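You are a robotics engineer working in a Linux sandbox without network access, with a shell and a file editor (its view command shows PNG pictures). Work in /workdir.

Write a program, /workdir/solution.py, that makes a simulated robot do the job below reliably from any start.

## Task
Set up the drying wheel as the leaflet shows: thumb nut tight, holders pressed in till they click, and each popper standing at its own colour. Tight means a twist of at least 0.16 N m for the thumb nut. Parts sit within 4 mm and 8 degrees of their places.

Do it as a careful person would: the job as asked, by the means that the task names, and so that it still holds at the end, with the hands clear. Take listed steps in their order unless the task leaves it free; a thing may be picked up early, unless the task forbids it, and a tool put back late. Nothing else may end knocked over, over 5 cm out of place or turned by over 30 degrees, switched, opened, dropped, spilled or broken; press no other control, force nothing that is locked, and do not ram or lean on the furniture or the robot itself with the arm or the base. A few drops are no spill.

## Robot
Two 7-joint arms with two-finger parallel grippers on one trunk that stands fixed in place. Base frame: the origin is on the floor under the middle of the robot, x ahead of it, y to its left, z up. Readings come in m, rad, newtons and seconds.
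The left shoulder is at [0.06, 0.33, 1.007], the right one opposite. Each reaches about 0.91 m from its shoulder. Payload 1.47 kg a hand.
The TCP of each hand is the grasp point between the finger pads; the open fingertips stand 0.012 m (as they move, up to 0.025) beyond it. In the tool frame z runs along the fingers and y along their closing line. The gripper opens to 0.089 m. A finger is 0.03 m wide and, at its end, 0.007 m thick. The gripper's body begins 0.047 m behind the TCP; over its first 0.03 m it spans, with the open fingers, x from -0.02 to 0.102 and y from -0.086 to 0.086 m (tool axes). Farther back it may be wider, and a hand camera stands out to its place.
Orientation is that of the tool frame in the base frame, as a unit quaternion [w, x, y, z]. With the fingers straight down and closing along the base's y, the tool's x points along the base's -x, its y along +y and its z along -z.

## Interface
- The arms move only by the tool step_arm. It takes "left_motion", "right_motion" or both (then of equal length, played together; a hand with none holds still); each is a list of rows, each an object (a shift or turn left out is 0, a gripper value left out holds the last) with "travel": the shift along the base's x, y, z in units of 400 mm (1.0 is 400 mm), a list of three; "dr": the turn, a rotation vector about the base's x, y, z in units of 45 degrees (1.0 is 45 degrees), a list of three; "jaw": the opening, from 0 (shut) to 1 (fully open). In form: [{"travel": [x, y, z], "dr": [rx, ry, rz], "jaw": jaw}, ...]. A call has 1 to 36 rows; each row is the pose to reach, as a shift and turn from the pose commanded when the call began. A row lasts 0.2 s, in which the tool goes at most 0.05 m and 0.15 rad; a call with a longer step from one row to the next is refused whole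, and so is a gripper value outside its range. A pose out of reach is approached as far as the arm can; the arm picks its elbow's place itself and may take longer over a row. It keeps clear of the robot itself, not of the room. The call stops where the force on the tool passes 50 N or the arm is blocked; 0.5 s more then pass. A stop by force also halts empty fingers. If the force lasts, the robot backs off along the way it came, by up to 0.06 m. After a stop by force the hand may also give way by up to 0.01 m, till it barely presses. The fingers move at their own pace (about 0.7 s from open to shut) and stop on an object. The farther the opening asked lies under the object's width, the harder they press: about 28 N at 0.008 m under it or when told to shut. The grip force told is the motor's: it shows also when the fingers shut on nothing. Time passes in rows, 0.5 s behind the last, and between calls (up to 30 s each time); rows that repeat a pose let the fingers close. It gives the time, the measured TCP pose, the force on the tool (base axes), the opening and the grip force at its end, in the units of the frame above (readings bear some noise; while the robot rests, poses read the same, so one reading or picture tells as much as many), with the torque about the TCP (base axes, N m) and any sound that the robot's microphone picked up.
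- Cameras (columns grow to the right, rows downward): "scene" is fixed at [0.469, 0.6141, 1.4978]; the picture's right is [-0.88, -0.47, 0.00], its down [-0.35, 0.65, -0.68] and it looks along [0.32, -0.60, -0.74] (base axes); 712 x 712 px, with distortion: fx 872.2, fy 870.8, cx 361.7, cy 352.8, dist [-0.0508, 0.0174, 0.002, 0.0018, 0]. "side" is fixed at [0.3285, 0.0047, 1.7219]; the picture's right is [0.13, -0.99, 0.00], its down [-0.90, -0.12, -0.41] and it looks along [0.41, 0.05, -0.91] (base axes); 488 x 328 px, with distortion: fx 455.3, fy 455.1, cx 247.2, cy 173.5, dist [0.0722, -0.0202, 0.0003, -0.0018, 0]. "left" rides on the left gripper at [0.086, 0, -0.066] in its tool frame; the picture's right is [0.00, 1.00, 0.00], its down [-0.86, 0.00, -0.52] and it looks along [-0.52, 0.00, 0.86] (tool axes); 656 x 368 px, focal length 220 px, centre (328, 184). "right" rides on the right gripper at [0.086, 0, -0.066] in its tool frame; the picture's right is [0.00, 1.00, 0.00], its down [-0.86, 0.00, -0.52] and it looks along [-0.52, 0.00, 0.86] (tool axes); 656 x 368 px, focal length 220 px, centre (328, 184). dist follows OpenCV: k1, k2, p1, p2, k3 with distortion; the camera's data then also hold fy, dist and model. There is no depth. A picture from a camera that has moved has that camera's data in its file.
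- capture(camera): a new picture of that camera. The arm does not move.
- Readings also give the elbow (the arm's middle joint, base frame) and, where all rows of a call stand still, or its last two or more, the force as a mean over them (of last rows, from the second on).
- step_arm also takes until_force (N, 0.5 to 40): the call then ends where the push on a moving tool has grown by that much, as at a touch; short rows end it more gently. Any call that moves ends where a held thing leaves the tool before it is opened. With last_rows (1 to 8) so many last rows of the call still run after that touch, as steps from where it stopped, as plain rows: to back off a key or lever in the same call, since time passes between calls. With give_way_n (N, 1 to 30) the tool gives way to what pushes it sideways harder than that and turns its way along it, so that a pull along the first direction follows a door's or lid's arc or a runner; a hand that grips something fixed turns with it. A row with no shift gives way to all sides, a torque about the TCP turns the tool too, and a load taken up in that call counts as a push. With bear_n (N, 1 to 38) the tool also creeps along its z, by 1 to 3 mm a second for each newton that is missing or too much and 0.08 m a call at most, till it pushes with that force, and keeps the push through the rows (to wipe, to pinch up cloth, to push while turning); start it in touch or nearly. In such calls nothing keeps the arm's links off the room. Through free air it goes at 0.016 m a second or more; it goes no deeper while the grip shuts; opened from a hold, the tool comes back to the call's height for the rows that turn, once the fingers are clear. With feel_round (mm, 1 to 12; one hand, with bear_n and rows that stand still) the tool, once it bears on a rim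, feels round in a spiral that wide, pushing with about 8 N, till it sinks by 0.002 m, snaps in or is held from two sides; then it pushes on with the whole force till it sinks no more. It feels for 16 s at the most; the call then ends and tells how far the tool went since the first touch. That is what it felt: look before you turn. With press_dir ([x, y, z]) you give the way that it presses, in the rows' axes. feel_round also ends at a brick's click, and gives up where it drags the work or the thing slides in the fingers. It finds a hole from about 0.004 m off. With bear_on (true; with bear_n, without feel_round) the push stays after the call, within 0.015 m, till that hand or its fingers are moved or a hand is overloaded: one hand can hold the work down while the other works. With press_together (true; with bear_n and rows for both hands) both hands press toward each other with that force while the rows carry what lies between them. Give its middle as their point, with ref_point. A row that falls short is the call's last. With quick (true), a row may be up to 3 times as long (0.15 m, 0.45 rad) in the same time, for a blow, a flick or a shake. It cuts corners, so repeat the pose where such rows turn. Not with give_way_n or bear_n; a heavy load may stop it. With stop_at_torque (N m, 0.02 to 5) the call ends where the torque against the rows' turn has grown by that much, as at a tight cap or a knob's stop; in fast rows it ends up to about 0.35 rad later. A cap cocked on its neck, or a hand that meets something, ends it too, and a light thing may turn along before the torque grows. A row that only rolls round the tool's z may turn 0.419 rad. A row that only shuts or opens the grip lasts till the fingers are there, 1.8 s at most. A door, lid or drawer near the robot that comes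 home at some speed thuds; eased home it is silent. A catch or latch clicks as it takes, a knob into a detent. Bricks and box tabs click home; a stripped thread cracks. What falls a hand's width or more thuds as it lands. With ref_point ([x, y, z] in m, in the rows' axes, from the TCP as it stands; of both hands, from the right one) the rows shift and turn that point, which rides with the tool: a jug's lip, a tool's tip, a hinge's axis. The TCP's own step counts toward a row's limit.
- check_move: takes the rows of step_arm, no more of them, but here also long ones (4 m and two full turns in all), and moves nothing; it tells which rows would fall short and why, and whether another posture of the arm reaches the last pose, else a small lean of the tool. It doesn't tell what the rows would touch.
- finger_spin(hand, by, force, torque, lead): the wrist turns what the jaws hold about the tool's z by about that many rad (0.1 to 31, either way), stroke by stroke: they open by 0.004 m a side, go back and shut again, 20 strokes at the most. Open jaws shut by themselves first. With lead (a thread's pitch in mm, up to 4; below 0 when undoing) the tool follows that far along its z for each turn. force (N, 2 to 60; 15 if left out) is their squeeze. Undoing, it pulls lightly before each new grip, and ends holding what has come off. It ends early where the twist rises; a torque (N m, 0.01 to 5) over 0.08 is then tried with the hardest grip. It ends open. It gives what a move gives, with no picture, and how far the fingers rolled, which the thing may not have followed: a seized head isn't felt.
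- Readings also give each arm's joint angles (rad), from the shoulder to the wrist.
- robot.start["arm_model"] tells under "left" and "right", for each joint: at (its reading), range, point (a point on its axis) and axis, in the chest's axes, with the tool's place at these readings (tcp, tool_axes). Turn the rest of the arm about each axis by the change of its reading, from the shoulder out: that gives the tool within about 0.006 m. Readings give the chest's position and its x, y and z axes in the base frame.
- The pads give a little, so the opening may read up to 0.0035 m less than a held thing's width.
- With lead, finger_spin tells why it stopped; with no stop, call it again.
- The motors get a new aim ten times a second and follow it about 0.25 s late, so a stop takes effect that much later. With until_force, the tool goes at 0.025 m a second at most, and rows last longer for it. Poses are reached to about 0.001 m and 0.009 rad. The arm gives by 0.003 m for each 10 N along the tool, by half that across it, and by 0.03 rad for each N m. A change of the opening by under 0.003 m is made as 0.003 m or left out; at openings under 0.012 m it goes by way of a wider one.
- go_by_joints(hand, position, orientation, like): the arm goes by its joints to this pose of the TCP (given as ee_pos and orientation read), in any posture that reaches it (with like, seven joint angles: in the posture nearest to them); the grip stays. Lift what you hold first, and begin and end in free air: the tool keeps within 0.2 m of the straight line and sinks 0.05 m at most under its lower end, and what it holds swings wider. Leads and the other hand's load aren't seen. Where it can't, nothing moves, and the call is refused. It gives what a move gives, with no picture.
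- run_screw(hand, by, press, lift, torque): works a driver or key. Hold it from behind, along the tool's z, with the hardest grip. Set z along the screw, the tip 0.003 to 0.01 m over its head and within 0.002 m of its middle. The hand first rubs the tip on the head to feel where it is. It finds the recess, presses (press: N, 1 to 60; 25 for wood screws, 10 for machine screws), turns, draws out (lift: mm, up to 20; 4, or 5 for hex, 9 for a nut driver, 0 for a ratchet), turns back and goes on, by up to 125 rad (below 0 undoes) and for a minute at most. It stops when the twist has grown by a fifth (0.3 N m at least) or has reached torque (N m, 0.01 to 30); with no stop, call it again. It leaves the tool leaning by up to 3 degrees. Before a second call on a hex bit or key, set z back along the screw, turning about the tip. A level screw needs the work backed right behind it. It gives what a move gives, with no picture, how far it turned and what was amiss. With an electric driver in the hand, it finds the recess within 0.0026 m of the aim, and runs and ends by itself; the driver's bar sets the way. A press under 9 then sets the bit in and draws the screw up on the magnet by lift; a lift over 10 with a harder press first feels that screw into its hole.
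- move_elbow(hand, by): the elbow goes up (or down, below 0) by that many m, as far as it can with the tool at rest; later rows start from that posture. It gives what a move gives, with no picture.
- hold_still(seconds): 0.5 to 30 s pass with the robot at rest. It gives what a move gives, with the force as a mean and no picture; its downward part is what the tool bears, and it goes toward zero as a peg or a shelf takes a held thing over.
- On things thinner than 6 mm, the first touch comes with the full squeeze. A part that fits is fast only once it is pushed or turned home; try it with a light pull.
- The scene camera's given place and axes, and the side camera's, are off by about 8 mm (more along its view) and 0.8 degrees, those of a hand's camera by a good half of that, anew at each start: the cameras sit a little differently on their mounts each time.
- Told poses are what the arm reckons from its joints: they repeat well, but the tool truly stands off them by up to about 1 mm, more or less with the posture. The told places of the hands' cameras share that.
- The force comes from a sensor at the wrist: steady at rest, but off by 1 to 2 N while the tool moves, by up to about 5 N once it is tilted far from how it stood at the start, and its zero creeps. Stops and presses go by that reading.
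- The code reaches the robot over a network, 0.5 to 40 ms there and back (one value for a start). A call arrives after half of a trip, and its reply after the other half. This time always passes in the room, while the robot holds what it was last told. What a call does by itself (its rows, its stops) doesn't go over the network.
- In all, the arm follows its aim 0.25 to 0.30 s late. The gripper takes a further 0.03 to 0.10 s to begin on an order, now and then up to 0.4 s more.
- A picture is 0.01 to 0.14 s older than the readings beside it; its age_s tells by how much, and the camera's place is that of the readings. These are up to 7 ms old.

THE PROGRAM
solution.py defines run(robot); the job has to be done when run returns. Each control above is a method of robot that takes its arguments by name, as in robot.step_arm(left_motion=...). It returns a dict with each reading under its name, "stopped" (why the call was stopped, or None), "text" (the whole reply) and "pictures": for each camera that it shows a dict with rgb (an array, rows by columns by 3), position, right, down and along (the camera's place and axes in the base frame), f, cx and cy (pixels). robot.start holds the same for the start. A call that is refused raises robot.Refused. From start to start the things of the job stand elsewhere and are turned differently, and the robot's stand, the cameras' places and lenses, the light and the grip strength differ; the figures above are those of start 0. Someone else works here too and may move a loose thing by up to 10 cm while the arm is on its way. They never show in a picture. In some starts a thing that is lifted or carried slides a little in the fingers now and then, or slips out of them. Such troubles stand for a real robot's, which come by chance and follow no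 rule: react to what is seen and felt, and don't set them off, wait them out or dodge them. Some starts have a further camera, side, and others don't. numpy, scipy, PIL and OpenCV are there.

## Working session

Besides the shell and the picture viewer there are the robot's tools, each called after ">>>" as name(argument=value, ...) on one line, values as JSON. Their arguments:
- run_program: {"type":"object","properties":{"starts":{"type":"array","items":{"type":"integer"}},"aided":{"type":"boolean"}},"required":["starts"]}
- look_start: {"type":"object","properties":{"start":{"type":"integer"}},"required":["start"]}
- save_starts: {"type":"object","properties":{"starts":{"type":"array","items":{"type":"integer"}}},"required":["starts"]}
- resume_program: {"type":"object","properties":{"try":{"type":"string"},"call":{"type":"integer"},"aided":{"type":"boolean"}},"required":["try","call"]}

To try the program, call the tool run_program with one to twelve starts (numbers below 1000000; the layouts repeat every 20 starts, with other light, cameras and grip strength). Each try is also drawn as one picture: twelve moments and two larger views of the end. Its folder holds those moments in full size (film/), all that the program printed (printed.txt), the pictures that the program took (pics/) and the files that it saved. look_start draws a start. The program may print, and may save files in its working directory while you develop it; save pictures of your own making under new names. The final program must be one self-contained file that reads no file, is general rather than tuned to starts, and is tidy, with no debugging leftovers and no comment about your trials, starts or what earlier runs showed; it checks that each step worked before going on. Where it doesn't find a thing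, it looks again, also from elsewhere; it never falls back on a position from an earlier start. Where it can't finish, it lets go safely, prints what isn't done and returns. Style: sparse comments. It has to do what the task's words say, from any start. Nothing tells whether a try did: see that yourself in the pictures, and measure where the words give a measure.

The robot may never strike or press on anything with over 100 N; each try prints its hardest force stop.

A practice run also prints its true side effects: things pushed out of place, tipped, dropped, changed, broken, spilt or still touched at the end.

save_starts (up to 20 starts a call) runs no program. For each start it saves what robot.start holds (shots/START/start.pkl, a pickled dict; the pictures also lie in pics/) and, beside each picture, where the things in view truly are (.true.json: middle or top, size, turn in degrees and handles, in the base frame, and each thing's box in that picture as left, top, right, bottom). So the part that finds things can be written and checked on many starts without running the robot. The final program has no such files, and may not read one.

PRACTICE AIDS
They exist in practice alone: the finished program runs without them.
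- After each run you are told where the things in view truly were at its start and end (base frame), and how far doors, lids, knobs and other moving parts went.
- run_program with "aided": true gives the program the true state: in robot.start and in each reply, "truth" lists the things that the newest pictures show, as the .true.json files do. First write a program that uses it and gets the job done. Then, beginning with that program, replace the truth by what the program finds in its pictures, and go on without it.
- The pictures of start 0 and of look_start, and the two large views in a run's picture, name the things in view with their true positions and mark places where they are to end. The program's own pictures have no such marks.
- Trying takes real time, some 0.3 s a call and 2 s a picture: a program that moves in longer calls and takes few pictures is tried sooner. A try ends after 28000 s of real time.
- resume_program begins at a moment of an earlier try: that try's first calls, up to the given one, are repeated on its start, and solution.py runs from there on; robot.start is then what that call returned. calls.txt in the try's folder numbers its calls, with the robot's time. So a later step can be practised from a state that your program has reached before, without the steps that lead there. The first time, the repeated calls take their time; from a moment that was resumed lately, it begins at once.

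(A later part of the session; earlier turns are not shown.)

```bash
cd /workdir; cat dev/p1_vision.py
```

```text
"""Set up the drying wheel: wheel, clamp collar, thumb nut, six holders, six poppers."""
import copy
from dataclasses import dataclass, field
from itertools import product

import cv2
import numpy as np
from scipy.ndimage import gaussian_filter1d
from scipy.optimize import least_squares, linear_sum_assignment
from scipy.spatial import ConvexHull
from scipy.spatial.transform import Rotation as Rot

UP = np.array([0.0, 0.0, 1.0])


class Trouble(Exception):
    """A step did not work."""


# ---------------------------------------------------------------- geometry

def level(angle):
    return np.array([np.cos(angle), np.sin(angle), 0.0])


def wrap(angle):
    return (angle + np.pi) % (2 * np.pi) - np.pi


def apart(a, b):
    return float(np.hypot(a[0] - b[0], a[1] - b[1]))


def circle(centre, radius, count):
    angles = np.arange(count) * 2 * np.pi / count
    return np.asarray(centre) + radius * np.stack([np.cos(angles), np.sin(angles), 0 * angles], -1)


@dataclass
class Pose:
    at: np.ndarray
    turn: Rot = field(default_factory=Rot.identity)

    def __call__(self, points):
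        return self.turn.apply(points) + self.at

    def __mul__(self, other):
        return Pose(self(other.at), self.turn * other.turn)

    def inverse(self):
        return Pose(-self.turn.inv().apply(self.at), self.turn.inv())

    def shifted(self, shift):
        return Pose(self.at + shift, self.turn)

    @property
    def axis(self):
        return self.turn.apply(UP)

    @property
    def tilt(self):
        return float(np.arccos(np.clip(self.axis[2], -1, 1)))

    @property
    def yaw(self):
        x = self.turn.apply([1, 0, 0])
        return float(np.arctan2(x[1], x[0]))


def upright(at, yaw=0.0):
    return Pose(np.array(at, float), Rot.from_euler('z', yaw))


# ---------------------------------------------------------------- the kit (sizes in m)

SEAT_CIRCLE, RING_RADIUS, WHEEL_RADIUS, DISC_HEIGHT, HUB_HEIGHT = 0.065, 0.0162, 0.085, 0.008, 0.016
PIN_OFFSET, PIN_HEIGHT, SHAFT_HEIGHT, THREAD_PITCH_MM = 0.013, 0.008, 0.041, 1.25
HOLDER_BODY = 0.022
SEATS = np.array([SEAT_CIRCLE * level(np.radians(30 + 60 * k)) for k in range(6)])


@dataclass(eq=False)
class Shape:
    """A round part, with its origin in the middle of its upper face."""
    name: str
    rims: list          # circles (centre, radius) on that face
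    solids: list        # convex lathe profiles of (z, radius)
    rest: float         # height of that face over the mat as the kit is laid out
    width: float = 0.0  # where it is gripped
    dip: float = 0.0    # how far under that face the fingertips go
    outlined: bool = True

    @property
    def length(self):
        return -self.solids[-1][-1][0]

    @property
    def crown(self):
        return self.solids[0][0][0]


def tube(top, bottom, radius):
    return [(top, radius), (bottom, radius)]


def rims(*radii):
    return [((0, 0, 0), radius) for radius in radii]


MOTOR = Shape('motor', rims(0.0196), [tube(SHAFT_HEIGHT, 0, 0.004), tube(0, -0.012, 0.02), tube(-0.012, -0.062, 0.078)],
              rest=0.062, outlined=False)
WHEEL = Shape('wheel', [(seat, RING_RADIUS) for seat in SEATS],
              [tube(HUB_HEIGHT, 0, 0.021), tube(0, -DISC_HEIGHT, WHEEL_RADIUS)],
              rest=DISC_HEIGHT, width=0.042, dip=-0.003, outlined=False)
COLLAR = Shape('clamp collar', rims(0.0118, 0.0045), [tube(0, -0.008, 0.0118)], rest=0.008, width=0.0235, dip=0.006)
NUT = Shape('thumb nut', rims(0.0157, 0.0048), [tube(0, -0.016, 0.0157)], rest=0.016, width=0.032, dip=0.012)
HOLDER = Shape('holder', rims(0.009, 0.0054), [tube(0, -HOLDER_BODY, 0.009), tube(-HOLDER_BODY, -0.03, 0.0045)],
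               rest=0.034, width=0.018, dip=0.018)
POPPER = Shape('popper', rims(0.0103),
               [[(0, 0.0103), (-0.012, 0.0109), (-0.025, 0.011), (-0.04, 0.0103), (-0.057, 0.008), (-0.078, 0.0042)],
                tube(-0.078, -0.1, 0.004)], rest=0.104, width=0.022, dip=0.034)


@dataclass(eq=False)
class Part:
    shape: Shape
    pose: Pose
    colour: np.ndarray = None

    @property
    def top(self):
        return max(hull[:, 2].max() for hull in self.hulls())

    def hulls(self, extra=0.0):
        return [self.pose(np.vstack([circle((0, 0, z), r + extra, 16) for z, r in profile]))
                for profile in self.shape.solids]

    def cloud(self):
        rings = []
        for profile in self.shape.solids:
            heights, radii = np.array(profile[::-1]).T
            for z in np.arange(heights[-1], heights[0], -0.012):
                for radius in np.arange(np.interp(z, heights, radii), 0, -0.02):
                    rings.append(circle((0, 0, z), radius, 8 + int(400 * radius)))
        return self.pose(np.vstack(rings))


# ---------------------------------------------------------------- seeing

class View:
    """A hand camera's picture. mount is the camera's true pose in its told frame."""

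    def __init__(self, picture, mount, white, fingers):
        self.rgb = picture['rgb'].astype(np.float32) / np.float32(white)
        axes = np.array([picture['right'], picture['down'], picture['along']], float).T
        self.told = Pose(np.array(picture['position'], float), Rot.from_matrix(axes))
        self.focal = picture['f']
        self.middle = np.array([picture['cx'], picture['cy']]) - 0.5
        camera = self.told * mount
        self.eye, self.axes = camera.at, camera.turn.as_matrix()
        self.free = np.zeros(self.rgb.shape[:2], np.uint8)
        self.free[2:-2, 2:-2] = 1
        self.hide(fingers)

    def hide(self, hulls):
        for hull in hulls:
            corners = np.clip(self.project(hull), -5000, 5000)
            cv2.fillConvexPoly(self.free, cv2.convexHull(corners.round().astype(np.int32)), 0)

    def past(self, parts, height):
        """The same view without what these parts cover where they rise above this height."""
        view = copy.copy(self)
        view.free = self.free.copy()
        view.hide(hull for part in parts for hull in part.hulls(0.001) if hull[:, 2].max() > height + 0.004)
        return view

    def project(self, points):
        local = (np.asarray(points) - self.eye) @ self.axes
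        return self.focal * local[..., :2] / np.maximum(local[..., 2:], 1e-3) + self.middle

    def sample(self, pixels):
        grid = np.clip(pixels, -9, 9999).astype(np.float32).reshape(-1, pixels.shape[-2], 2)
        colours = cv2.remap(self.rgb, grid, None, cv2.INTER_CUBIC, borderMode=cv2.BORDER_REPLICATE)
        return np.maximum(colours, 0).reshape(pixels.shape[:-1] + (3,))

    def shows(self, pixels):
        index = np.clip(pixels.round(), 0, np.array(self.free.shape[::-1]) - 1).astype(int)
        return self.free[index[..., 1], index[..., 0]] > 0

    def colour(self, points):
        """Median colour of the points that are in sight, or None."""
        pixels = self.project(points)
        seen = self.shows(pixels)
        return np.median(self.sample(pixels)[seen], axis=0) + 1 if seen.mean() > 0.3 else None


class Plan:
    """A view redrawn as a map of one horizontal plane."""

    def __init__(self, view, centre, half, cell):
        steps = np.arange(-half, half + cell / 2, cell)
        self.points = np.stack(np.broadcast_arrays(centre[0] + steps[None], centre[1] + steps[:, None], centre[2]), -1)
        pixels = view.project(self.points)
        self.cell, seen = cell, view.shows(pixels)
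        shade = cv2.GaussianBlur(np.log(view.sample(pixels) + 12), (0, 0), 0.9)
        gx, gy = (cv2.Sobel(shade, cv2.CV_32F, *d, scale=1 / 8) for d in ((1, 0), (0, 1)))
        power = (gx * gx + gy * gy).sum(2)
        floor = 4 * np.median(power[seen]) + 2e-5 if seen.any() else 1.0
        weight = (seen / (power + floor)).astype(np.float32)
        self.grain = [(gx * gx - gy * gy).sum(2) * weight, (2 * gx * gy).sum(2) * weight]

    def roundness(self, radius):
        """For each cell, how much of a circle of this radius round it is edge (at most 1)."""
        reach = int(radius / self.cell) + 3
        y, x = np.mgrid[-reach:reach + 1, -reach:reach + 1]
        band = np.exp(-0.5 * ((np.hypot(x, y) - radius / self.cell) / 0.6) ** 2)
        angle = 2 * np.arctan2(y, x)
        return sum(cv2.filter2D(grain, -1, (band * wave(angle) / band.sum()).astype(np.float32))
                   for grain, wave in zip(self.grain, (np.cos, np.sin)))

    def peaks(self, score, least, most=30):
        tops = np.argwhere((score >= cv2.dilate(score, np.ones((7, 7), np.uint8))) & (score > least))
        tops = sorted(map(tuple, tops), key=lambda top: -score[top])[:most]
        return [self.points[top] for top in tops]


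def outline(view, shape, pose):
    """Points (in the part's frame) and picture normals of the edges that the part should show."""
    points, normals = [], []

    def add(ring, keep=True):
        pixels = view.project(pose(ring))
        along = np.roll(pixels, -1, 0) - np.roll(pixels, 1, 0)
        normal = np.stack([along[:, 1], -along[:, 0]], -1) / (np.linalg.norm(along, axis=1)[:, None] + 1e-9)
        keep = keep & view.shows(pixels)
        points.append(ring[keep])
        normals.append(normal[keep])

    for centre, radius in shape.rims:
        add(circle(centre, radius, 40 if radius > 0.006 else 24))
    hidden = [view.project(pose(circle(*shape.rims[0], 40)))]
    for profile in shape.solids if shape.outlined else ():
        knots = np.vstack([circle((0, 0, z), r, 48) for z, r in profile])
        pixels = view.project(pose(knots)).astype(np.float32)
        order = cv2.convexHull(pixels, returnPoints=False)[:, 0]
        order = np.append(order, order[0])
        path = np.append(0, np.cumsum(np.linalg.norm(np.diff(pixels[order], axis=0), axis=1)))
        marks = np.linspace(0, path[-1], int(np.clip(path[-1] / 2.5, 8, 120)), endpoint=False)
        ring = np.stack([np.interp(marks, path, knots[order, k]) for k in range(3)], -1)
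        keep = np.ones(len(ring), bool)
        for cover in hidden:
            cover = cv2.convexHull(cover.astype(np.float32))
            keep &= [cv2.pointPolygonTest(cover, tuple(p), True) < -1 for p in view.project(pose(ring))]
        add(ring, keep)
        hidden.append(pixels)
    return np.vstack(points), np.vstack(normals)


def nearest_edges(view, pixels, normals, width):
    """Offsets along the normals to the clearest edge within width pixels; nan where there is none."""
    steps = np.arange(-width - 1, width + 1.01, 0.25)
    strips = np.sqrt(view.sample(pixels[:, None] + steps[None, :, None] * normals[:, None]) + 4)
    slope = np.linalg.norm(gaussian_filter1d(strips, 2.5, axis=1, order=1), axis=2) * 4
    crest = np.zeros_like(slope)
    inner = slope[:, 1:-1]
    crest[:, 1:-1] = inner * (inner > slope[:, :-2]) * (inner >= slope[:, 2:])
    best = np.clip((crest * np.exp(-0.5 * (steps / width) ** 2)).argmax(1), 1, len(steps) - 2)
    before, top, after = (slope[np.arange(len(best)), best + k] for k in (-1, 0, 1))
    offset = steps[best] + 0.125 * (before - after) / np.minimum(before - 2 * top + after, -1e-6)
    return np.where((crest[np.arange(len(best)), best] > 0.12) & (np.abs(offset) <= width + 0.5), offset, np.nan)


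def track(views, shape, start, freedom, widths=(4, 2.5, 1.5, 1.5)):
    """Fit a part's edges. Each row of freedom is one standard deviation of (shift, turn) from start.
    Gives the pose and the share of edge points that were met."""
    def posed(x):
        change = x @ freedom
        return Pose(start.at + change[:3], Rot.from_rotvec(change[3:]) * start.turn)

    x, met = np.zeros(len(freedom)), 0.0
    for width in widths:
        pose, matches, expected = posed(x), [], 0
        for view in views:
            points, normals = outline(view, shape, pose)
            if len(points):
                pixels = view.project(pose(points))
                offset = nearest_edges(view, pixels, normals, width)
                found = np.isfinite(offset)
                if found.any():
                    matches.append((view, points[found], normals[found], (pixels + offset[:, None] * normals)[found]))
                expected += len(points)
        if sum(len(match[1]) for match in matches) < 12:
            return pose, 0.0

        def misses(x):
            pose = posed(x)
            return np.concatenate([((view.project(pose(p)) - edge) * n).sum(1) for view, p, n, edge in matches])

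        for _ in range(3):
            miss = misses(x)
            slope = np.stack([(misses(x + step) - miss) * 100 for step in np.eye(len(x)) / 100], -1)
            weighted = slope.T / (1 + (miss / (0.3 * width)) ** 2)
            x = x - np.linalg.solve(weighted @ slope + np.eye(len(x)), weighted @ miss + x)
        met = float((np.abs(misses(x)) < 0.7).sum() / expected)
    return posed(x), met


def loose(across=0.0, height=0.0, tilt=0.0, yaw=0.0):
    spread = np.diag([across, across, height, tilt, tilt, yaw])
    return spread[spread.any(1)]


def saturation(colour):
    return 1 - colour.min() / colour.max()


def find_wheel(view, centre, half, heights):
    """The best level hexagon of seat rings in the view (its yaw up to a sixth of a turn), or None."""
    best = (0.4, None)
    for z in heights:
        plan = Plan(view, (centre[0], centre[1], z), half + WHEEL_RADIUS, 0.002)
        rings = cv2.dilate(plan.roundness(RING_RADIUS), np.ones((3, 3), np.uint8))
        for yaw in np.radians(np.arange(0, 60, 3)):
            cells = (upright((0, 0, 0), yaw)(SEATS) / plan.cell).round().astype(int)
            score = sum(np.roll(rings, (-y, -x), (0, 1)) for x, y, _ in cells) / 6
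            top = np.unravel_index(score.argmax(), score.shape)
            if score[top] > best[0]:
                best = (score[top], upright(plan.points[top], yaw))
    if best[1] is None:
        return None
    pose, _ = track([view], WHEEL, best[1], loose(0.01, 0.01, 0.02, 0.1), (6, 4))
    pose, met = track([view], WHEEL, pose, loose(0.01, 0.01, 0.05, 0.1), (2.5, 1.5))
    return pose if met > 0.55 else None


def pin_hole_facing(view, wheel):
    """The wheel's pose with its x axis through the hub's pin hole, or None."""
    turns = [wheel * upright((0, 0, 0), k * np.pi / 3) for k in range(6)]
    shades = [view.colour(pose(circle((PIN_OFFSET, 0, HUB_HEIGHT), 0.0015, 8))) for pose in turns]
    shades = np.array([np.inf if shade is None else shade.mean() for shade in shades])
    darkest, second = np.sort(shades)[:2]
    return turns[shades.argmin()] if np.isfinite(second) and darkest < 0.8 * second else None


def pin_facing(views, flange):
    """The flange's pose with its x axis through the red drive pin, or None."""
    redness = np.zeros(120)
    for view in views:
        for z in np.linspace(0.3, 0.9, 4) * PIN_HEIGHT:
            pixels = view.project(circle(flange.at + z * UP, PIN_OFFSET, 120))
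            r, g, b = (view.sample(pixels) + 8).T
            redness += view.shows(pixels) * np.clip(r / np.maximum(g, b) - 1.3, 0, 0.7) / (4 * len(views))
    pointer = redness ** 2 @ circle((0, 0, 0), 1, 120)
    if redness.max() < 0.2 or np.linalg.norm(pointer) < 0.9 * (redness ** 2).sum():
        return None
    return upright(flange.at, np.arctan2(pointer[1], pointer[0]))


def face_colour(view, shape, pose):
    return view.colour(pose(circle((0, 0, 0), 0.75 * shape.rims[0][1], 20)))


def resembles(view, shape, pose):
    """Whether the shades of a round thing are those of this kind of part."""
    if shape is MOTOR:
        return pin_facing([view], pose) is not None
    face, hole = face_colour(view, shape, pose), view.colour(pose(circle((0, 0, 0), 0.002, 8)))
    if face is None or hole is None:
        return False
    if shape is POPPER:
        return saturation(face) > 0.3
    if shape is NUT:
        around = view.colour(pose(circle((0, 0, 0), 0.024, 24)))
        return saturation(face) < 0.35 and around is not None and face.mean() < 1.1 * around.mean()
    return saturation(face) < 0.35 and face.mean() > 1.5 * hole.mean()


def agreement(view, shape, pose):
    """The share of the part's edges that the view shows where they should be."""
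    points, normals = outline(view, shape, pose)
    if len(points) < 16:
        return 0.0
    return float((np.abs(nearest_edges(view, view.project(pose(points)), normals, 1.5)) < 0.9).mean())


def find_parts(views, shape, centre, half):
    """Upright parts of this kind with their faces at the centre's height, the clearest first.
    Where there are several views, two of them have to agree."""
    found = []
    for view in views:
        plan = Plan(view, centre, half, 0.001)
        score = sum(plan.roundness(radius) for _, radius in shape.rims) / len(shape.rims)
        for point in plan.peaks(score, 0.3):
            if any(apart(point, pose.at) < 0.015 for _, pose in found) or not resembles(view, shape, upright(point)):
                continue
            near = sorted(views, key=lambda other: apart(other.eye, point))[:3]
            pose, _ = track(near, shape, upright(point), loose(0.002, 0.001), (2, 1.5))
            shares = sorted(agreement(other, shape, pose) for other in near)[-2:]
            if shares[0] > 0.5:
                found.append((np.mean(shares), pose))
    return [pose for _, pose in sorted(found, key=lambda item: -item[0])]


def camera_mount(sightings):
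    """The camera's mount error and the wheel's pose from (view, wheel as seen) pairs; also the misfit in pixels."""
    first = sightings[0][1]
    marks = []
    for view, seen in sightings:
        sixths = round(wrap(first.yaw - seen.yaw) / (np.pi / 3))
        marks.append(view.project((seen * upright((0, 0, 0), sixths * np.pi / 3))(SEATS)))

    def unpack(x):
        wheel = Pose(first.at + x[6:9], Rot.from_rotvec(x[9:]) * upright(UP, first.yaw).turn)
        return Pose(x[:3], Rot.from_rotvec(x[3:6])), wheel

    def misses(x):
        mount, wheel = unpack(x)
        rows = [x[:3] / 0.01, x[3:6] / 0.01, x[9:11] / 0.005]
        for (view, _), mark in zip(sightings, marks):
            local = (view.told * mount).inverse()(wheel(SEATS))
            rows.append((view.focal * local[:, :2] / local[:, 2:] + view.middle - mark).ravel() / 0.5)
        return np.concatenate(rows)

    fit = least_squares(misses, np.zeros(12), x_scale=1e-3)
    return *unpack(fit.x), float(np.sqrt(np.mean(fit.fun[8:] ** 2)) * 0.5)
```

```bash
cd /workdir; cat dev/p2_hand.py
```

```text
# ---------------------------------------------------------------- the hands

CAMERA_AT = np.array([0.086, 0.0, -0.066])
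CAMERA_AXIS = np.array([-0.5172, 0.0, 0.8559])
CAMERA_DOWN = np.radians(31)  # the lean at which the camera looks straight down
FINGERS_DOWN = Rot.from_quat([1, 0, 0, 0])
FULL_GAP = 0.089


def attitude(head, lean, roll=0.0):
    """head is the side that the camera is on; lean tips the fingers toward it."""
    return Rot.from_euler('ZYX', [head, -lean, roll]) * FINGERS_DOWN


def fingertip(gap):
    """How far the fingertips stand beyond the TCP at this opening."""
    return np.sqrt(0.055 ** 2 - (gap / 2 - 0.0088) ** 2) - 0.030


def finger_hulls(gap):
    """Corner points of the convex pieces of both fingers, in the tool frame."""
    tip, pad = fingertip(gap), gap / 2
    blade = [(0.0155, pad, pad + 0.0075, tip + 0.0005), (0.0165, pad, pad + 0.013, tip - 0.038)]
    knuckle = [(0.019, pad, pad + 0.022, tip - 0.036), (0.019, pad, pad + 0.042, tip - 0.058),
               (0.019, 0.012, 0.05, -0.085)]
    return [np.array([(sx * x, side * y, z) for x, near, far, z in piece for sx in (-1, 1) for y in (near, far)])
            for piece in (blade, knuckle) for side in (-1, 1)]


def clearance(tool, gap, points):
    """The least distance from the points to the hand; below zero inside it."""
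    tip, pad = fingertip(gap), gap / 2
    boxes = np.array([[(-0.016, 0, tip - 0.038), (0.016, pad + 0.011, tip)],
                      [(-0.019, 0, tip - 0.05), (0.019, pad + 0.028, tip - 0.036)],
                      [(-0.02, 0, -0.077), (0.02, pad + 0.042, tip - 0.05)],
                      [(0.0, 0, -0.1), (0.105, 0.025, -0.047)],
                      [(-0.04, 0, -0.25), (0.04, 0.06, -0.077)]])
    boxes[:, 0, 1] = -boxes[:, 1, 1]
    beyond = np.abs(tool.inverse()(points)[:, None] - boxes.mean(1)) - (boxes[:, 1] - boxes[:, 0]) / 2
    return float((np.linalg.norm(np.maximum(beyond, 0), axis=2) + np.minimum(beyond.max(2), 0)).min(initial=1))


def aimed(point, distance, head, lean):
    """The tool pose at which the camera has the point in its middle."""
    turn = attitude(head, lean)
    return Pose(point - turn.apply(CAMERA_AT + distance * CAMERA_AXIS), turn)


def grip_on(shape, lean):
    """The tool's pose in the frame of an upright part that it holds."""
    tips = 0.015 * abs(np.sin(lean)) - shape.dip
    half = min(shape.crown - tips, 0.024) / 2
    turn = attitude(0, lean)
    return Pose((tips + half) * UP - turn.apply(UP) * (fingertip(shape.width) - half / np.cos(lean)), turn)


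def heard(reply, sound):
    return any(line.startswith('heard') and sound in line for line in reply['text'].splitlines())


class Hand:
    def __init__(self, robot, side):
        self.robot, self.side = robot, side
        self.sign = 1 if side == 'left' else -1
        self.shoulder = np.add(robot.start['chest position'], robot.start['arm_model'][side]['point'][0])
        self.mount, self.white, self.calibrated = Pose(np.zeros(3)), np.ones(3), False
        self.load, self.grip = None, None
        self.read(robot.start)

    def read(self, reply):
        w, x, y, z = reply[self.side + '_orientation']
        self.tool = Pose(np.array(reply[self.side + '_ee_pos'], float), Rot.from_quat([x, y, z, w]))
        self.gap = reply[self.side + '_finger_gap']
        self.force = np.array(reply[self.side + '_contact_force'], float)
        if self.load:
            self.load.pose = self.tool * self.grip
        return reply

    def look(self):
        picture = self.robot.capture(camera=self.side)['pictures'][self.side]
        return View(picture, self.mount, self.white, [self.tool(hull) for hull in finger_hulls(self.gap)])

    def bearing(self, point):
        return float(np.arctan2(point[1] - self.shoulder[1], point[0] - self.shoulder[0]))

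    def spare_reach(self, tool):
        wrist = tool((0, 0, -0.247)) - self.shoulder
        return 0.6488 - float(np.hypot(wrist[2], np.hypot(wrist[0], wrist[1]) - 0.076))

    def angles(self, tool):
        """Head, lean and roll, with the head counted within the range of the wrist."""
        head, pitch, roll = (tool.turn * FINGERS_DOWN).as_euler('ZYX')
        middle = -0.3 * self.sign
        return np.array([middle + wrap(head - middle), -pitch, roll])

    def play(self, rows, **options):
        return self.read(self.robot.step_arm(**{self.side + '_motion': rows}, **options))

    def move(self, goal, gap=None, stride=0.04, settle=0, **options):
        """Go straight to the goal. Tells whether something stopped the hand."""
        start, angles = self.tool, self.angles(self.tool)
        shift, swing = goal.at - start.at, self.angles(goal) - angles
        count = int(max(np.linalg.norm(shift) / stride, np.abs(swing).sum() / 0.14)) + 1
        if count + settle > 36 or abs(swing[0]) > 2.8:
            midway = Pose(start.at + shift / 2, attitude(*(angles + swing / 2)))
            return self.move(midway, gap, stride, **options) or self.move(goal, gap, stride, settle, **options)
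        rows = []
        for share in np.minimum(np.arange(1, count + settle + 1) / count, 1):
            turn = attitude(*(angles + share * swing)) * start.turn.inv()
            rows.append({'travel': (share * shift / 0.4).tolist(), 'dr': (turn.as_rotvec() / (np.pi / 4)).tolist()})
            if gap is not None:
                rows[-1]['jaw'] = gap / FULL_GAP
        return bool(self.play(rows, **options)['stopped'])

    def go(self, goal, gap=None, exact=False):
        """A move through free air."""
        if self.move(goal, gap, settle=2 if exact else 1):
            raise Trouble('the %s hand was stopped on its way' % self.side)
        if exact and np.linalg.norm(goal.at - self.tool.at) > 0.0003:
            self.move(goal, settle=1)
        if np.linalg.norm(goal.at - self.tool.at) > 0.01:
            raise Trouble('the %s hand fell short of its goal' % self.side)

    def jaws(self, gap):
        self.play([{'jaw': gap / FULL_GAP}] * 2)

    def bear(self, force, **options):
        """Press straight down with this force."""
        return self.play([{'travel': [0, 0, 0]}] * 5, bear_n=force, press_dir=[0, 0, -1], **options)

    def nudge(self, shift, **options):
        """Shift the commanded pose, which a push holds apart from the measured one, and come to rest."""
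        count = int(np.linalg.norm(shift) / 0.004) + 1
        shares = np.minimum(np.arange(1, count + 3) / count, 1)
        return self.play([{'travel': (share * shift / 0.4).tolist()} for share in shares], **options)

    def press(self, most, onward):
        """Push straight down in small steps until a click, the force most, or until onward(force) is false.
        The arm would give outward under the load, so each step also leans against that. Tells whether it clicked."""
        start, rest, told = self.tool.at, self.force, np.zeros(3)
        flat = np.array([1, 1, 0])
        way = -(UP + 0.7 * self.tool.axis * flat + 0.08 * level(self.bearing(start)))
        clicked = False
        for _ in range(25):
            push = self.force - rest
            if clicked or push[2] > most or not onward(push[2]):
                break
            shift = 0.0035 * way + (0.0002 * push + 0.5 * (start - self.tool.at)) * flat
            reply = self.nudge(shift)
            told += shift
            clicked = heard(reply, 'snap') or heard(reply, 'click')
            if reply['stopped']:
                return clicked
        self.nudge(self.tool.at - start - told + 0.0001 * max(self.force[2] - rest[2], 0) * UP)
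        return clicked

    def hold(self, part):
        self.load, self.grip = part, self.tool.inverse() * part.pose

    def release(self, gap):
        self.load = None
        self.jaws(gap)

    def placing(self, pose):
        """The tool pose that puts the load at this pose."""
        return pose * self.grip.inverse()
```

```bash
cd /workdir; cat dev/p3_job.py
```

```text
# ---------------------------------------------------------------- the job

# Where the camera looks down from (x, y), in rounds; later rounds are for what has not been found.
LOOKOUTS = [[(0.60, -0.15), (0.72, -0.10), (0.72, 0.20), (0.60, 0.15)],
            [(0.66, 0.02), (0.76, 0.08), (0.66, 0.22), (0.66, -0.24)],
            [(0.48, -0.28), (0.48, -0.08), (0.48, 0.12), (0.60, -0.36), (0.76, -0.28)]]
# Head (from the arm's bearing) and lean in degrees, and distance, of the looks that calibrate a camera.
CALIBRATION_LOOKS = [(0, 31, 0.24), (-65, 12, 0.18), (0, 31, 0.18), (0, 8, 0.18), (65, 12, 0.18), (110, 0, 0.18),
                     (-110, 0, 0.18)]
OPENING = 0.018  # how much wider than a part the fingers open


def standing(base, point, yaw):
    """The pose at a point of the base, square to it and facing yaw."""
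    return base * upright(point, yaw - base.yaw)


def distance_to_path(points, start, end):
    way = (end - start)[:2]
    share = np.clip((points - start)[:, :2] @ way / (way @ way + 1e-9), 0, 1)
    return np.linalg.norm((points - start)[:, :2] - share[:, None] * way, axis=1)


class Job:
    def __init__(self, robot):
        self.robot = robot
        self.hands = [Hand(robot, 'right'), Hand(robot, 'left')]
        self.busy = None
        self.mat = None
        self.parts = []
        self.wheel = self.motor = None
        self.ring_colours = None
        self.mounted = []
        self.seated, self.standing = {}, {}
        self.done = []

    # ---- moving about

    def others(self, *parts):
        return [part for part in self.parts if part not in parts]

    def spares(self, shape):
        return [part for part in self.parts if part.shape is shape and part not in self.mounted]

    def passing_height(self, start, goal, load=None, grip=None):
        """A TCP height at which the hand and its load clear everything between two poses."""
        height = self.mat + 0.15
        for part in self.others(load):
            points = np.vstack(part.hulls())
            near = distance_to_path(points, start.at, goal.at) < 0.1
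            height = max(height, points[near, 2].max(initial=0) + 0.045)
            if load:
                hanging = Part(load.shape, start * grip)
                below = start.at[2] - np.vstack(hanging.hulls())[:, 2].min()
                radius = max(r for profile in load.shape.solids for _, r in profile)
                near = distance_to_path(points, hanging.pose.at, goal(grip.at)) < radius + 0.025
                height = max(height, points[near, 2].max(initial=0) + below + 0.015)
        return height

    def travel(self, hand, goal, gap=None):
        """Up, across and down."""
        height = self.passing_height(hand.tool, goal, hand.load, hand.grip)
        for tool in (hand.tool, goal):
            if tool.at[2] < height - 0.002:
                hand.go(tool.shifted((height - tool.at[2]) * UP), gap if tool is goal else None)
        hand.go(goal, gap)

    def park(self, hand):
        head = np.clip(hand.angles(hand.tool)[0], -np.pi, np.pi)
        goal = Pose(np.array([0.42, 0.36 * hand.sign, hand.shoulder[2] + 0.02]), attitude(head, 0))
        if self.mat is None:
            hand.go(goal)
        else:
            self.travel(hand, goal)

    def use(self, hand):
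        """Give this hand the table to itself."""
        if self.busy is not hand:
            self.park(self.hands[hand is self.hands[0]])
            self.busy = hand
        if self.wheel and not hand.calibrated:
            self.calibrate(hand)

    def look_down(self, hand, point, distance):
        """A picture from straight above, or None where the arm does not reach."""
        tool = aimed(np.array(point), distance, 0.5 * hand.bearing(point), CAMERA_DOWN)
        if hand.spare_reach(tool) < 0.005:
            return None
        if self.mat is None:
            hand.go(tool)
        else:
            self.travel(hand, tool.shifted(max(self.passing_height(tool, tool) - tool.at[2], 0) * UP), FULL_GAP)
        return hand.look()

    # ---- finding things

    def search_wheel(self):
        for x, y in sum(LOOKOUTS, []):
            hand = self.hands[y > 0]
            self.use(hand)
            view = self.look_down(hand, (x, y, hand.shoulder[2]), 0.12)
            if view:
                heights = np.arange(0.6, 0.9, 0.015) if self.mat is None else self.mat + np.arange(-0.01, 0.1, 0.015)
                pose = find_wheel(view, view.eye, 0.3, heights)
                if pose:
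                    return pose
        raise Trouble('the wheel is not in sight')

    def calibrate(self, hand):
        """Measure how the hand's camera sits on its mount, from several looks at the wheel."""
        hand.mount, hand.white = Pose(np.zeros(3)), np.ones(3)
        centre, sightings = self.wheel.pose.at, []
        for head, lean, distance in CALIBRATION_LOOKS:
            tool = aimed(centre, distance, hand.bearing(centre) + np.radians(head) * -hand.sign, np.radians(lean))
            while hand.spare_reach(tool) < 0.008:
                tool = tool.shifted(-0.005 * level(hand.bearing(centre)))
            if sightings:
                hand.go(tool)
            else:
                self.travel(hand, tool, FULL_GAP)
            view = hand.look()
            seen = find_wheel(view, centre, 0.04, centre[2] + np.arange(-0.024, 0.025, 0.008))
            if seen:
                sightings.append((view, seen))
                centre = sightings[0][1].at
            if len(sightings) == 6:
                break
        if len(sightings) < 4:
            raise Trouble('the wheel is not where it was seen')
        mount, pose, misfit = camera_mount(sightings)
        if misfit > 0.8:
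            raise Trouble('the looks at the wheel do not agree')
        view, seen = sightings[0]
        white = view.colour(seen(circle((0, 0, 0), 0.038, 36)))
        hand.mount, hand.white, hand.calibrated = mount, white / white.mean(), True
        self.wheel.pose = pose * upright((0, 0, 0), round(wrap(self.wheel.pose.yaw - pose.yaw) / (np.pi / 3)) * np.pi / 3)

    def meet_wheel(self):
        pose = self.search_wheel()
        self.mat = pose.at[2] - DISC_HEIGHT
        self.wheel = Part(WHEEL, pose)
        self.parts = [self.wheel]
        hand = min(self.hands, key=lambda hand: apart(hand.shoulder, pose.at))
        self.use(hand)
        self.mat = self.wheel.pose.at[2] - DISC_HEIGHT
        self.read_wheel(hand)

    def read_wheel(self, hand):
        """Find the wheel's pin hole and the colours of its rings."""
        for distance in (0.2, 0.26):
            view = self.look_down(hand, self.wheel.pose.at, distance)
            pose = view and find_wheel(view, self.wheel.pose.at, 0.11, [self.mat + DISC_HEIGHT])
            pose = pose and pin_hole_facing(view, pose)
            colours = pose and [view.colour(pose(circle(seat, 0.012, 24))) for seat in SEATS]
            if colours and all(colour is not None for colour in colours):
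                self.wheel.pose, self.ring_colours = upright(pose.at, pose.yaw), colours
                return
        raise Trouble('the pin hole and rings of the wheel cannot be made out')

    def take_stock(self, wanted):
        """Look over the table until as many loose parts of each shape are seen as wanted."""
        hand, views = self.busy, []
        for lookouts in LOOKOUTS:
            views += filter(None, (self.look_down(hand, (x, y, self.mat), 0.31) for x, y in lookouts))
            middle = np.mean([view.eye for view in views], axis=0)
            for shape, count in wanted.items():
                self.parts = self.others(*self.spares(shape))
                poses = find_parts(views, shape, (middle[0], middle[1], self.mat + shape.rest), 0.42)
                for pose in poses:
                    if len(self.spares(shape)) < count and not self.taken(pose.at):
                        self.parts.append(Part(shape, pose))
                        if shape is POPPER:
                            colours = [face_colour(view, shape, pose) for view in views if apart(view.eye, pose.at) < 0.25]
                            self.parts[-1].colour = max((c for c in colours if c is not None), key=saturation)
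            if all(len(self.spares(shape)) == count for shape, count in wanted.items()):
                return
        raise Trouble('not in sight: ' + ', '.join(s.name for s, n in wanted.items() if len(self.spares(s)) < n))

    def taken(self, point):
        """Whether a known part already stands at this place."""
        return any(apart(point, part.pose.at) < max(r for profile in part.shape.solids for _, r in profile) * 0.8 + 0.008
                   for part in self.parts)

    def measure_motor(self, hand):
        flange = self.motor.pose.at
        views = [self.look_down(hand, flange, 0.19)]
        poses = find_parts(views, MOTOR, flange, 0.12)
        if not poses:
            raise Trouble('the motor is not where it was seen')
        flange = poses[0].at
        for head in (0.7, -0.7):
            tool = aimed(flange, 0.19, hand.bearing(flange) + head, np.radians(12))
            if hand.spare_reach(tool) > 0.005:
                self.travel(hand, tool)
                views.append(hand.look())
        pose, met = track(views, MOTOR, poses[0], loose(0.002, 0.002), (2, 1.5, 1.5))
        pose = pin_facing(views[:1], pose)
        if met < 0.5 or not pose:
            raise Trouble("the motor's flange and pin cannot be made out")
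        self.motor.pose = pose

    def follow(self, view, part, spread=(0.003, 0.0005)):
        """Update a part that should be about where it was. Tells whether it is."""
        view = view.past(self.others(part), part.pose.at[2])
        pose, met = track([view], part.shape, part.pose, loose(*spread), (6, 4, 2.5, 1.5, 1.5))
        if met < 0.5:
            return False
        if part is self.wheel:
            for rider in [*self.seated.values(), *self.standing.values()]:
                rider.pose = pose * part.pose.inverse() * rider.pose
        part.pose = pose
        return True

    def follow_wheel(self, view):
        if not self.follow(view, self.wheel, (0.002, 0.001, 0.01, 0.06)):
            raise Trouble('the wheel is not where it was seen')

    def follow_load(self, hand, view):
        """Measure how the load sits in the fingers."""
        part = hand.load
        x, y, _ = hand.tool.turn.as_matrix().T
        arm = part.pose.at - hand.tool((0, 0, 0.015))
        freedom = np.array([[*(0.001 * x), 0, 0, 0], [*(0.001 * y), 0, 0, 0], [*(0.002 * part.pose.axis), 0, 0, 0],
                            [*np.cross(0.03 * y, arm), *(0.03 * y)], [*np.cross(0.01 * x, arm), *(0.01 * x)]])
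        if part.shape is WHEEL:
            freedom = np.vstack([freedom, [0, 0, 0, 0, 0, 0.03]])
        pose, met = track([view], part.shape, part.pose, freedom)
        if met < 0.4:
            raise Trouble('the %s does not sit in the fingers as it did' % part.shape.name)
        part.pose = pose
        hand.hold(part)

    # ---- picking and placing

    def fence(self):
        """Points round the kit that stand for whatever is beside it."""
        corners = self.kit[ConvexHull(self.kit).vertices]
        posts = np.vstack([np.linspace(a, b, int(apart(a, b) / 0.012) + 2)
                           for a, b in zip(corners, np.roll(corners, 1, 0))])
        return np.vstack([np.column_stack([posts, np.full(len(posts), self.mat + z)]) for z in (0.06, 0.08, 0.1)])

    def crowding(self, part, point):
        """A function that rates how near a hand comes to other things while it has the part at this point."""
        shape, clouds = part.shape, []
        for points in (np.vstack([other.cloud() for other in self.others(part)]), self.fence()):
            off = np.linalg.norm(points[:, :2] - point[:2], axis=1)
            clouds.append(points[(off > shape.width / 2) & (off < 0.16) & (points[:, 2] > point[2] - shape.dip)])

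        def rate(tool):
            kit, fence = (clearance(tool, shape.width + OPENING, points) for points in clouds)
            return 200 * max(0.012 - kit, 0) + 60 * max(0.008 - fence, 0)
        return rate

    def plan(self, part, place, hands=None):
        """The cost, hand, lean and heads at both ends of the best way to take a part to its place."""
        shape, best = part.shape, (np.inf,)
        ends = (part.pose.at, place.at)
        crowding = [self.crowding(part, end) for end in ends]
        heads = np.radians(np.arange(-120, 121, 10))
        for hand, lean in product(hands or self.hands, np.radians(np.arange(0, 33, 4))):
            grip = grip_on(shape, lean)
            bite_lost = 0.015 * np.sin(lean) / (shape.crown + shape.dip)
            tools = [upright(end, hand.bearing(end)) * grip for end in ends]
            if bite_lost > 0.5 or min(hand.spare_reach(tool) for tool in tools) < 0:
                continue
            height = self.passing_height(*tools, part, grip.inverse())

            def cost(k, head):
                tool, swing = upright(ends[k], head) * grip, abs(head - hand.bearing(ends[k]))
                spare = min(hand.spare_reach(tool), hand.spare_reach(tool.shifted((height - tool.at[2]) * UP)))
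                if spare < 0.004 or swing > 2.3:
                    return np.inf
                return crowding[k](tool) + 50 * max(0.025 - spare, 0) + 0.1 * swing

            first = hand.bearing(ends[0]) + heads
            second = first + wrap(place.yaw - part.pose.yaw) if shape is WHEEL else hand.bearing(ends[1]) + heads
            picks, puts = (np.array([cost(k, head) for head in row]) for k, row in enumerate((first, second)))
            i, j = [(picks + puts).argmin()] * 2 if shape is WHEEL else (picks.argmin(), puts.argmin())
            total = picks[i] + puts[j] + lean + 3 * bite_lost + 0.3 * (hand is not self.busy)
            if total < best[0]:
                best = (total, hand, lean, first[i], second[j])
        if not np.isfinite(best[0]):
            raise Trouble('the %s is out of reach' % shape.name)
        return best

    def relocate(self, hand, part):
        """Look for a part that the hand hovers over."""
        if self.follow(hand.look(), part):
            return
        if part.shape is WHEEL:
            return self.read_wheel(hand)
        view = self.look_down(hand, part.pose.at, 0.2)
        self.parts.remove(part)
        poses = [pose for pose in find_parts([view], part.shape, part.pose.at, 0.13) if not self.taken(pose.at)]
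        self.parts.append(part)
        if not poses:
            raise Trouble('the %s is not where it was seen' % part.shape.name)
        part.pose = poses[0]

    def take(self, part, place, hands=None):
        """Pick up a part for this place. Gives the hand and the yaw at which to put the part there."""
        shape = part.shape
        for _ in range(4):
            _, hand, lean, head, last_head = self.plan(part, place, hands)
            self.use(hand)
            grip, planned = grip_on(shape, lean), part.pose
            above = (shape.crown + shape.dip + 0.012) * UP
            self.travel(hand, upright(part.pose.at + above, head) * grip, shape.width + OPENING)
            hover = hand.tool
            self.relocate(hand, part)
            if hand.tool is not hover or apart(planned.at, part.pose.at) > 0.008:
                continue
            hand.go(upright(part.pose.at + above, head) * grip, exact=True)
            if hand.move(upright(part.pose.at, head) * grip, stride=0.005, settle=2, until_force=6):
                raise Trouble('the fingers met something beside the %s' % shape.name)
            if not self.follow(hand.look(), part, (0.002, 0.0005)):
                continue
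            hand.jaws(0)
            if abs(hand.gap - shape.width + 0.001) > 0.003:
                hand.jaws(shape.width + OPENING)
                continue
            if shape is not WHEEL:
                part.pose = upright(part.pose.at, head)
            hand.hold(part)
            hand.grip.at[1] = 0
            hand.move(hand.tool.shifted(0.025 * UP), stride=0.008)
            return hand, place.yaw if shape is WHEEL else last_head
        raise Trouble('the %s could not be gripped' % shape.name)

    def hover(self, hand, place, height, follow_base, aside=0.0):
        """Bring the load over its place. One picture shows both the load and the base that it goes on."""
        def over(shift=0.0):
            return hand.placing(place().shifted(height * UP - shift * level(place().yaw)))

        self.travel(hand, over(aside))
        for _ in range(3):
            view = hand.look()
            self.follow_load(hand, view)
            follow_base(view)
            if np.linalg.norm(over(aside).at - hand.tool.at) < 0.003:
                return hand.go(over(), exact=True)
            hand.go(over(aside))
        raise Trouble('the %s does not come to rest over its place' % hand.load.shape.name)

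    def lower(self, hand, place, force, beyond=0.003, **options):
        """Lower the load until it touches. Gives how far it then stands above its place."""
        drop = hand.load.pose.at[2] - place.at[2] + beyond
        hand.move(hand.tool.shifted(-drop * UP), stride=0.0016, settle=2, until_force=force, **options)
        return hand.load.pose.at[2] - place.at[2]

    def leave(self, hand):
        """Let go of the load and rise clear of it."""
        shape = hand.load.shape
        hand.release(shape.width + OPENING)
        hand.go(hand.tool.shifted((shape.crown + shape.dip + 0.012) * UP))
```

```bash
cd /workdir; cat dev/spy.py; echo ------; cat dev/exp1.py; echo ------; cat dev/exp2.py; echo -----; cat tmp/data.py; echo ----; cat tmp/spylog.py; echo ----; cat tmp/mont.py
```

```text
# dev only: logs calls, replays them offline
import pickle, re, sys
np.set_printoptions(precision=4, suppress=True, linewidth=200)
class Spy:
    def __init__(s, robot):
        s.r = robot; s.start = robot.start; s.Refused = robot.Refused; s.n = 0; s.truth = robot.start.get('truth')
        s.f = open('spy.pkl', 'wb'); pickle.dump(('start', {}, robot.start), s.f); s.last = None
    def __getattr__(s, name):
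        def call(**kw):
            o = getattr(s.r, name)(**kw); s.n += 1
            pickle.dump((name, kw, o), s.f); s.f.flush()
            if o.get('truth'): s.truth = o['truth']
            if name == 'capture': return o
            h = kw.get('hand') or ('left' if 'left_motion' in kw else 'right')
            opts = {k: v for k, v in kw.items() if 'motion' not in k and k != 'press_dir'}
            extra = [l[:200] for l in o['text'].split('\n') if not l.startswith(('t:', 'left_', 'right_', 'chest', 'right joints allow', 'left joints allow')) and l != o['stopped']]
            if opts or extra or o['stopped']:
                print('  #%d' % s.n, h[0], o['t'], opts, o[h + '_ee_pos'], 'F', o[h + '_contact_force'], 'M', o[h + '_moment'], 'gap', o[h + '_finger_gap'], re.sub(r'stopped in row (\d+).*as much as was asked.*', r'TOUCH \1', o['stopped'] or '')[:200], extra or '')
            return o
        return call
def mm(v): return np.round(np.array(v) * 1000, 1).tolist()
def deg(v): return np.round(np.degrees(v), 1).tolist()
def wrapm(cls, name, after):
    f = getattr(cls, name)
    def g(self, *a, **k):
        pre = after(self, a, None, True)
        r = f(self, *a, **k); after(self, a, (r, pre), False); return r
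    setattr(cls, name, g)
def _follow(job, a, r, pre):
    if pre: return a[1].pose
    p = a[1].pose; print('  #%d follow' % job.robot.n, a[1].shape.name, r[0], 'met %.2f' % LAST[0], mm(p.at), 'd', mm(p.at - r[1].at), 'yaw', deg(p.yaw), 'tilt', deg(p.tilt))
def _load(job, a, r, pre):
    h = a[0]
    if pre: return h.grip
    print('  #%d load' % job.robot.n, h.load.shape.name, 'met %.2f' % LAST[0], 'd(tool)', mm(h.grip.at - r[1].at), 'rot', deg((h.grip.turn * r[1].turn.inv()).as_rotvec()), 'gap', h.gap)
def _plan(job, a, r, pre):
    if not pre and sys._getframe(2).f_code.co_name == 'take': print('PLAN', a[0].shape.name, mm(a[0].pose.at), '->', mm(a[1].at), 'cost %.2f' % r[0][0], r[0][1].side, deg(r[0][2:]))
def _stock(job, a, r, pre):
    if not pre: print('STOCK mat', mm(job.mat), [(p.shape.name[:6], np.round(p.pose.at * 1000).astype(int).tolist()) for p in job.parts])
def _cal(job, a, r, pre):
    if not pre: print('CAL', a[0].side, mm(a[0].mount.at), deg(a[0].mount.turn.as_rotvec()), 'wheel', mm(job.wheel.pose.at), deg(job.wheel.pose.yaw), 'white', a[0].white)
def _lower(job, a, r, pre):
    if not pre: print('  lower ->', mm(r[0]))
LAST = [0]
_track = track
def track(*a, **k):
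    r = _track(*a, **k); LAST[0] = r[1]; return r
for n, f in (('follow', _follow), ('follow_load', _load), ('plan', _plan), ('take_stock', _stock), ('calibrate', _cal), ('lower', _lower)):
    if hasattr(Job, n): wrapm(Job, n, f)
def save_job(job, name):
    P = lambda p: (p.at, p.turn.as_quat())
    ix = job.parts.index
    st = dict(mat=job.mat, parts=[(p.shape.name, P(p.pose), p.colour) for p in job.parts], rings=job.ring_colours, kit=job.kit,
              mounted=[ix(p) for p in job.mounted], seated={k: ix(p) for k, p in job.seated.items()}, standing={k: ix(p) for k, p in job.standing.items()},
              busy=job.hands.index(job.busy), hands=[(P(h.mount), h.white, h.calibrated) for h in job.hands], done=job.done)
    pickle.dump(st, open(name + '.job', 'wb')); print('SAVED', name, 'call', job.robot.n)
def load_job(robot, path):
    st = pickle.load(open(path, 'rb')); Q = lambda p: Pose(p[0], Rot.from_quat(p[1]))
    job = Job(robot); S = {s.name: s for s in (MOTOR, WHEEL, COLLAR, NUT, HOLDER, POPPER)}
    job.mat, job.ring_colours, job.kit, job.done = st['mat'], st['rings'], st['kit'], st['done']
    job.parts = [Part(S[n], Q(p), c) for n, p, c in st['parts']]
    job.mounted = [job.parts[i] for i in st['mounted']]
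    job.seated = {k: job.parts[i] for k, i in st['seated'].items()}; job.standing = {k: job.parts[i] for k, i in st['standing'].items()}
    job.wheel, job.motor = [next(p for p in job.parts if p.shape is s) for s in (WHEEL, MOTOR)]
    job.busy = job.hands[st['busy']]
    for h, (m, w, c) in zip(job.hands, st['hands']): h.mount, h.white, h.calibrated = Q(m), w, c
    return job
def truth(job, names, cam='scene'):
    o = job.robot.capture(camera=cam)
    print("  TRUTH", [(t["name"][-3:], *np.round(np.array(t["centre"]) * 1000).astype(int).tolist(), int(t["yaw"]), t["tilt"]) for t in o.get('truth') or [] if any(n in t['name'] for n in names.split()) and (t['name'] not in ('popper', 'lure holder') or t['centre'][1] < 0.12)])
VERBOSE = True
------
def run(robot):
    job = Job(Spy(robot))
    job.meet_wheel()
    job.take_stock({MOTOR: 1, COLLAR: 1, NUT: 1, HOLDER: 6, POPPER: 6})
    job.motor, = job.spares(MOTOR)
    job.kit = np.vstack([circle(p.pose.at, 0.055, 12) for p in job.parts])[:, :2]
    job.measure_motor(job.busy); print('motor', mm(job.motor.pose.at), deg(job.motor.pose.yaw))
    save_job(job, 'a')
    place = job.motor.pose.shifted(DISC_HEIGHT * UP)
    hand, yaw = job.take(job.wheel, place)
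    job.hover(hand, lambda: place, SHAFT_HEIGHT + 0.008)
    truth(job, 'wheel motor')
    r = job.lower(hand, place, 6, give_way_n=2)
    truth(job, 'wheel motor')
    job.leave(hand); job.mounted += [job.motor, job.wheel]
    job.follow(hand.look(), job.wheel, (), (0.003, 0.003, 0.02, 0.05))
    truth(job, 'wheel motor')
    collar, = job.spares(COLLAR)
    place = job.wheel.pose.shifted((HUB_HEIGHT + 0.008) * UP)
    hand, yaw = job.take(collar, place)
    job.hover(hand, lambda: standing(job.wheel.pose, (0, 0, HUB_HEIGHT + 0.008), yaw), 0.017 + 0.006, job.wheel)
    r = job.lower(hand, place, 4, give_way_n=2)
    job.leave(hand); job.mounted += [collar]
    job.follow(hand.look(), collar)
    truth(job, 'wheel motor collar')
    nut, = job.spares(NUT)
    place = job.wheel.pose.shifted((SHAFT_HEIGHT - DISC_HEIGHT + 0.016) * UP)
    job.use(job.hands[1])
    save_job(job, 'b')
    hand, yaw = job.take(nut, place, job.hands[1:])
    job.hover(hand, lambda: standing(job.wheel.pose, (0, 0, SHAFT_HEIGHT - DISC_HEIGHT + 0.016), yaw), 0.006, job.wheel)
    r = job.lower(hand, place, 4, 0.005)
    truth(job, 'wheel motor collar nut')
    job.leave(hand); job.mounted += [nut]
    job.follow(hand.look(), nut)
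    truth(job, 'wheel motor collar nut')
    tool = upright(nut.pose.at, hand.bearing(nut.pose.at)) * grip_on(NUT, 0)
    hand.go(tool.shifted(0.024 * UP), exact=True)
    hand.go(tool, exact=True)
    for i in range(4):
        o = hand.read(job.robot.finger_spin(hand=hand.side, by=31, force=15, torque=0.25, lead=1.25))
        if 'rose to the torque' in o['text']: break
    hand.go(hand.tool.shifted(0.03 * UP))
    job.follow(hand.look(), nut, (), (0.002, 0.005))
    truth(job, 'wheel motor collar nut')
    hand.jaws(0.05)
    save_job(job, 'c')
------
def mine(job, hand, c, tag):
    t = job.robot.capture(camera=hand.side)['truth']
    print('   ', tag, [(x['name'][-3:], *np.round(np.array(x['centre']) * 1000).astype(int).tolist(), x['tilt']) for x in t if x['name'][-3:] in ('per', 'der') and apart(x['centre'], c) < 0.02 or x['name'][-3:] == 'eel'])
def run(robot):
    robot.start = {**pickle.load(open('/workdir/shots/0/start.pkl', 'rb')), **robot.hold_still(seconds=0.5)}
    job = load_job(Spy(robot), '/workdir/runs/014_start0/d.job')
    hand = job.busy
    for k in list(job.seated)[:2]:
        print('=== popper', k)
        holder = job.seated[k]; holder.pose = standing(job.wheel.pose, SEATS[k] + HOLDER_BODY * UP, 0)
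        place = lambda yaw=0: upright(holder.pose.at + 0.085 * UP, yaw)
        popper = min(job.spares(POPPER), key=lambda p: np.linalg.norm(np.log(p.colour / p.colour.sum()) - np.log(job.ring_colours[k] / job.ring_colours[k].sum())))
        hand, yaw = job.take(popper, place(), [hand])
        job.hover(hand, lambda: place(yaw), 0.015 + 0.010, lambda v: (job.follow_wheel(v), job.follow(v, holder, (0.001, 0.0003))), 0.012)
        r = job.lower(hand, place(yaw), 2.5, 0.005)
        c = holder.pose.at; home = hand.tool
        mine(job, hand, c, 'held')
        for how in ('plain', 'pressed', 'inward', 'above', 'hard'):
            if how == 'pressed': hand.nudge(-0.003 * UP)
            if how == 'inward': hand.nudge(-0.002 * SEATS[k] / 0.065 @ job.wheel.pose.turn.as_matrix().T)
            if how == 'above': hand.nudge(0.001 * UP)
            if how == 'hard':
                rest = hand.force; print('click', hand.press(18, lambda f: print(mm(hand.tool.at - home.at), round(f, 1), end=' ') or True))
            print('  force', hand.force, mm(hand.tool.at - home.at))
            hand.jaws(0.025); mine(job, hand, c, how + ' 25')
            hand.jaws(0.04); job.robot.hold_still(seconds=2); mine(job, hand, c, how + ' 40')
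            hand.go(home, exact=True); hand.jaws(0); mine(job, hand, c, 'regripped')
        job.leave(hand); job.mounted += [popper]; job.standing[k] = popper
-----
import sys; sys.path[:0]=['/workdir/dev','/workdir/tmp']
import pickle, time, glob, os
exec(compile(''.join(open(f).read() for f in sorted(glob.glob('/workdir/dev/p[0-9]_*.py'))),'program','exec'))
from mont import mont
np.set_printoptions(precision=2,suppress=True,linewidth=170)
NOM=Pose(np.zeros(3))
def mk(l,mount=NOM,white=np.ones(3)):
    h=l['cam']; r=l['read']; q=r[h+'_orientation']
    tool=Pose(np.array(r[h+'_ee_pos']),Rot.from_quat([*q[1:],q[0]]))
    return View(l['pic'],mount,white,[tool(x) for x in finger_hulls(r[h+'_finger_gap'])])
def tru(l,n): return [np.array(t['centre']) for t in l['truth'] if t['name']==n]
def drawn(v,shape,pose,scale=4,pad=15,mask=False,gain=1.3):
    p,n=outline(v,shape,pose); uv=v.project(pose(p))
    lo=np.maximum(uv.min(0)-pad,0).astype(int); hi=(uv.max(0)+pad).astype(int)
    im=np.clip(v.rgb*gain,0,255).astype(np.uint8)[...,::-1].copy()
    if mask: im[v.free==0,0]=120
    im=cv2.resize(im[lo[1]:hi[1],lo[0]:hi[0]],None,fx=scale,fy=scale,interpolation=cv2.INTER_CUBIC)
    for u in uv: cv2.circle(im,tuple(np.round((u-lo+.5)*scale-.5).astype(int).tolist()),1 if scale>2 else 0,(0,255,0),-1)
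    return im
def calib(Ls,c):
    S=[]
    for l in Ls:
        v=mk(l); w=find_wheel(v,c,0.03,c[2]+np.arange(-0.016,0.017,0.008))
        if w: S.append((v,w))
    return (*camera_mount(S),len(S))
----
import pickle
def calls(run):
    out=[]
    with open(f'/workdir/runs/{run}/spy.pkl','rb') as f:
        while True:
            try: out.append(pickle.load(f))
            except EOFError: return out
----
import sys,cv2,numpy as np
def mont(files,out,cols=2,scale=1.0,crop=None,gain=1.0):
    ims=[]
    for f in files:
        im=cv2.imread(f) if isinstance(f,str) else f
        if crop: im=im[crop[1]:crop[3],crop[0]:crop[2]]
        im=cv2.resize(cv2.convertScaleAbs(im,alpha=gain),None,fx=scale,fy=scale,interpolation=cv2.INTER_CUBIC)
        if isinstance(f,str): cv2.putText(im,f.split('/')[-1][:-4],(5,15),0,0.5,(0,255,255),1)
        ims.append(im)
    H=max(i.shape[0] for i in ims);W=max(i.shape[1] for i in ims)
    ims=[cv2.copyMakeBorder(i,0,H-i.shape[0],0,W-i.shape[1],0) for i in ims]
    while len(ims)%cols: ims.append(np.zeros_like(ims[0]))
    cv2.imwrite(out,np.vstack([np.hstack(ims[i:i+cols]) for i in range(0,len(ims),cols)]))
```

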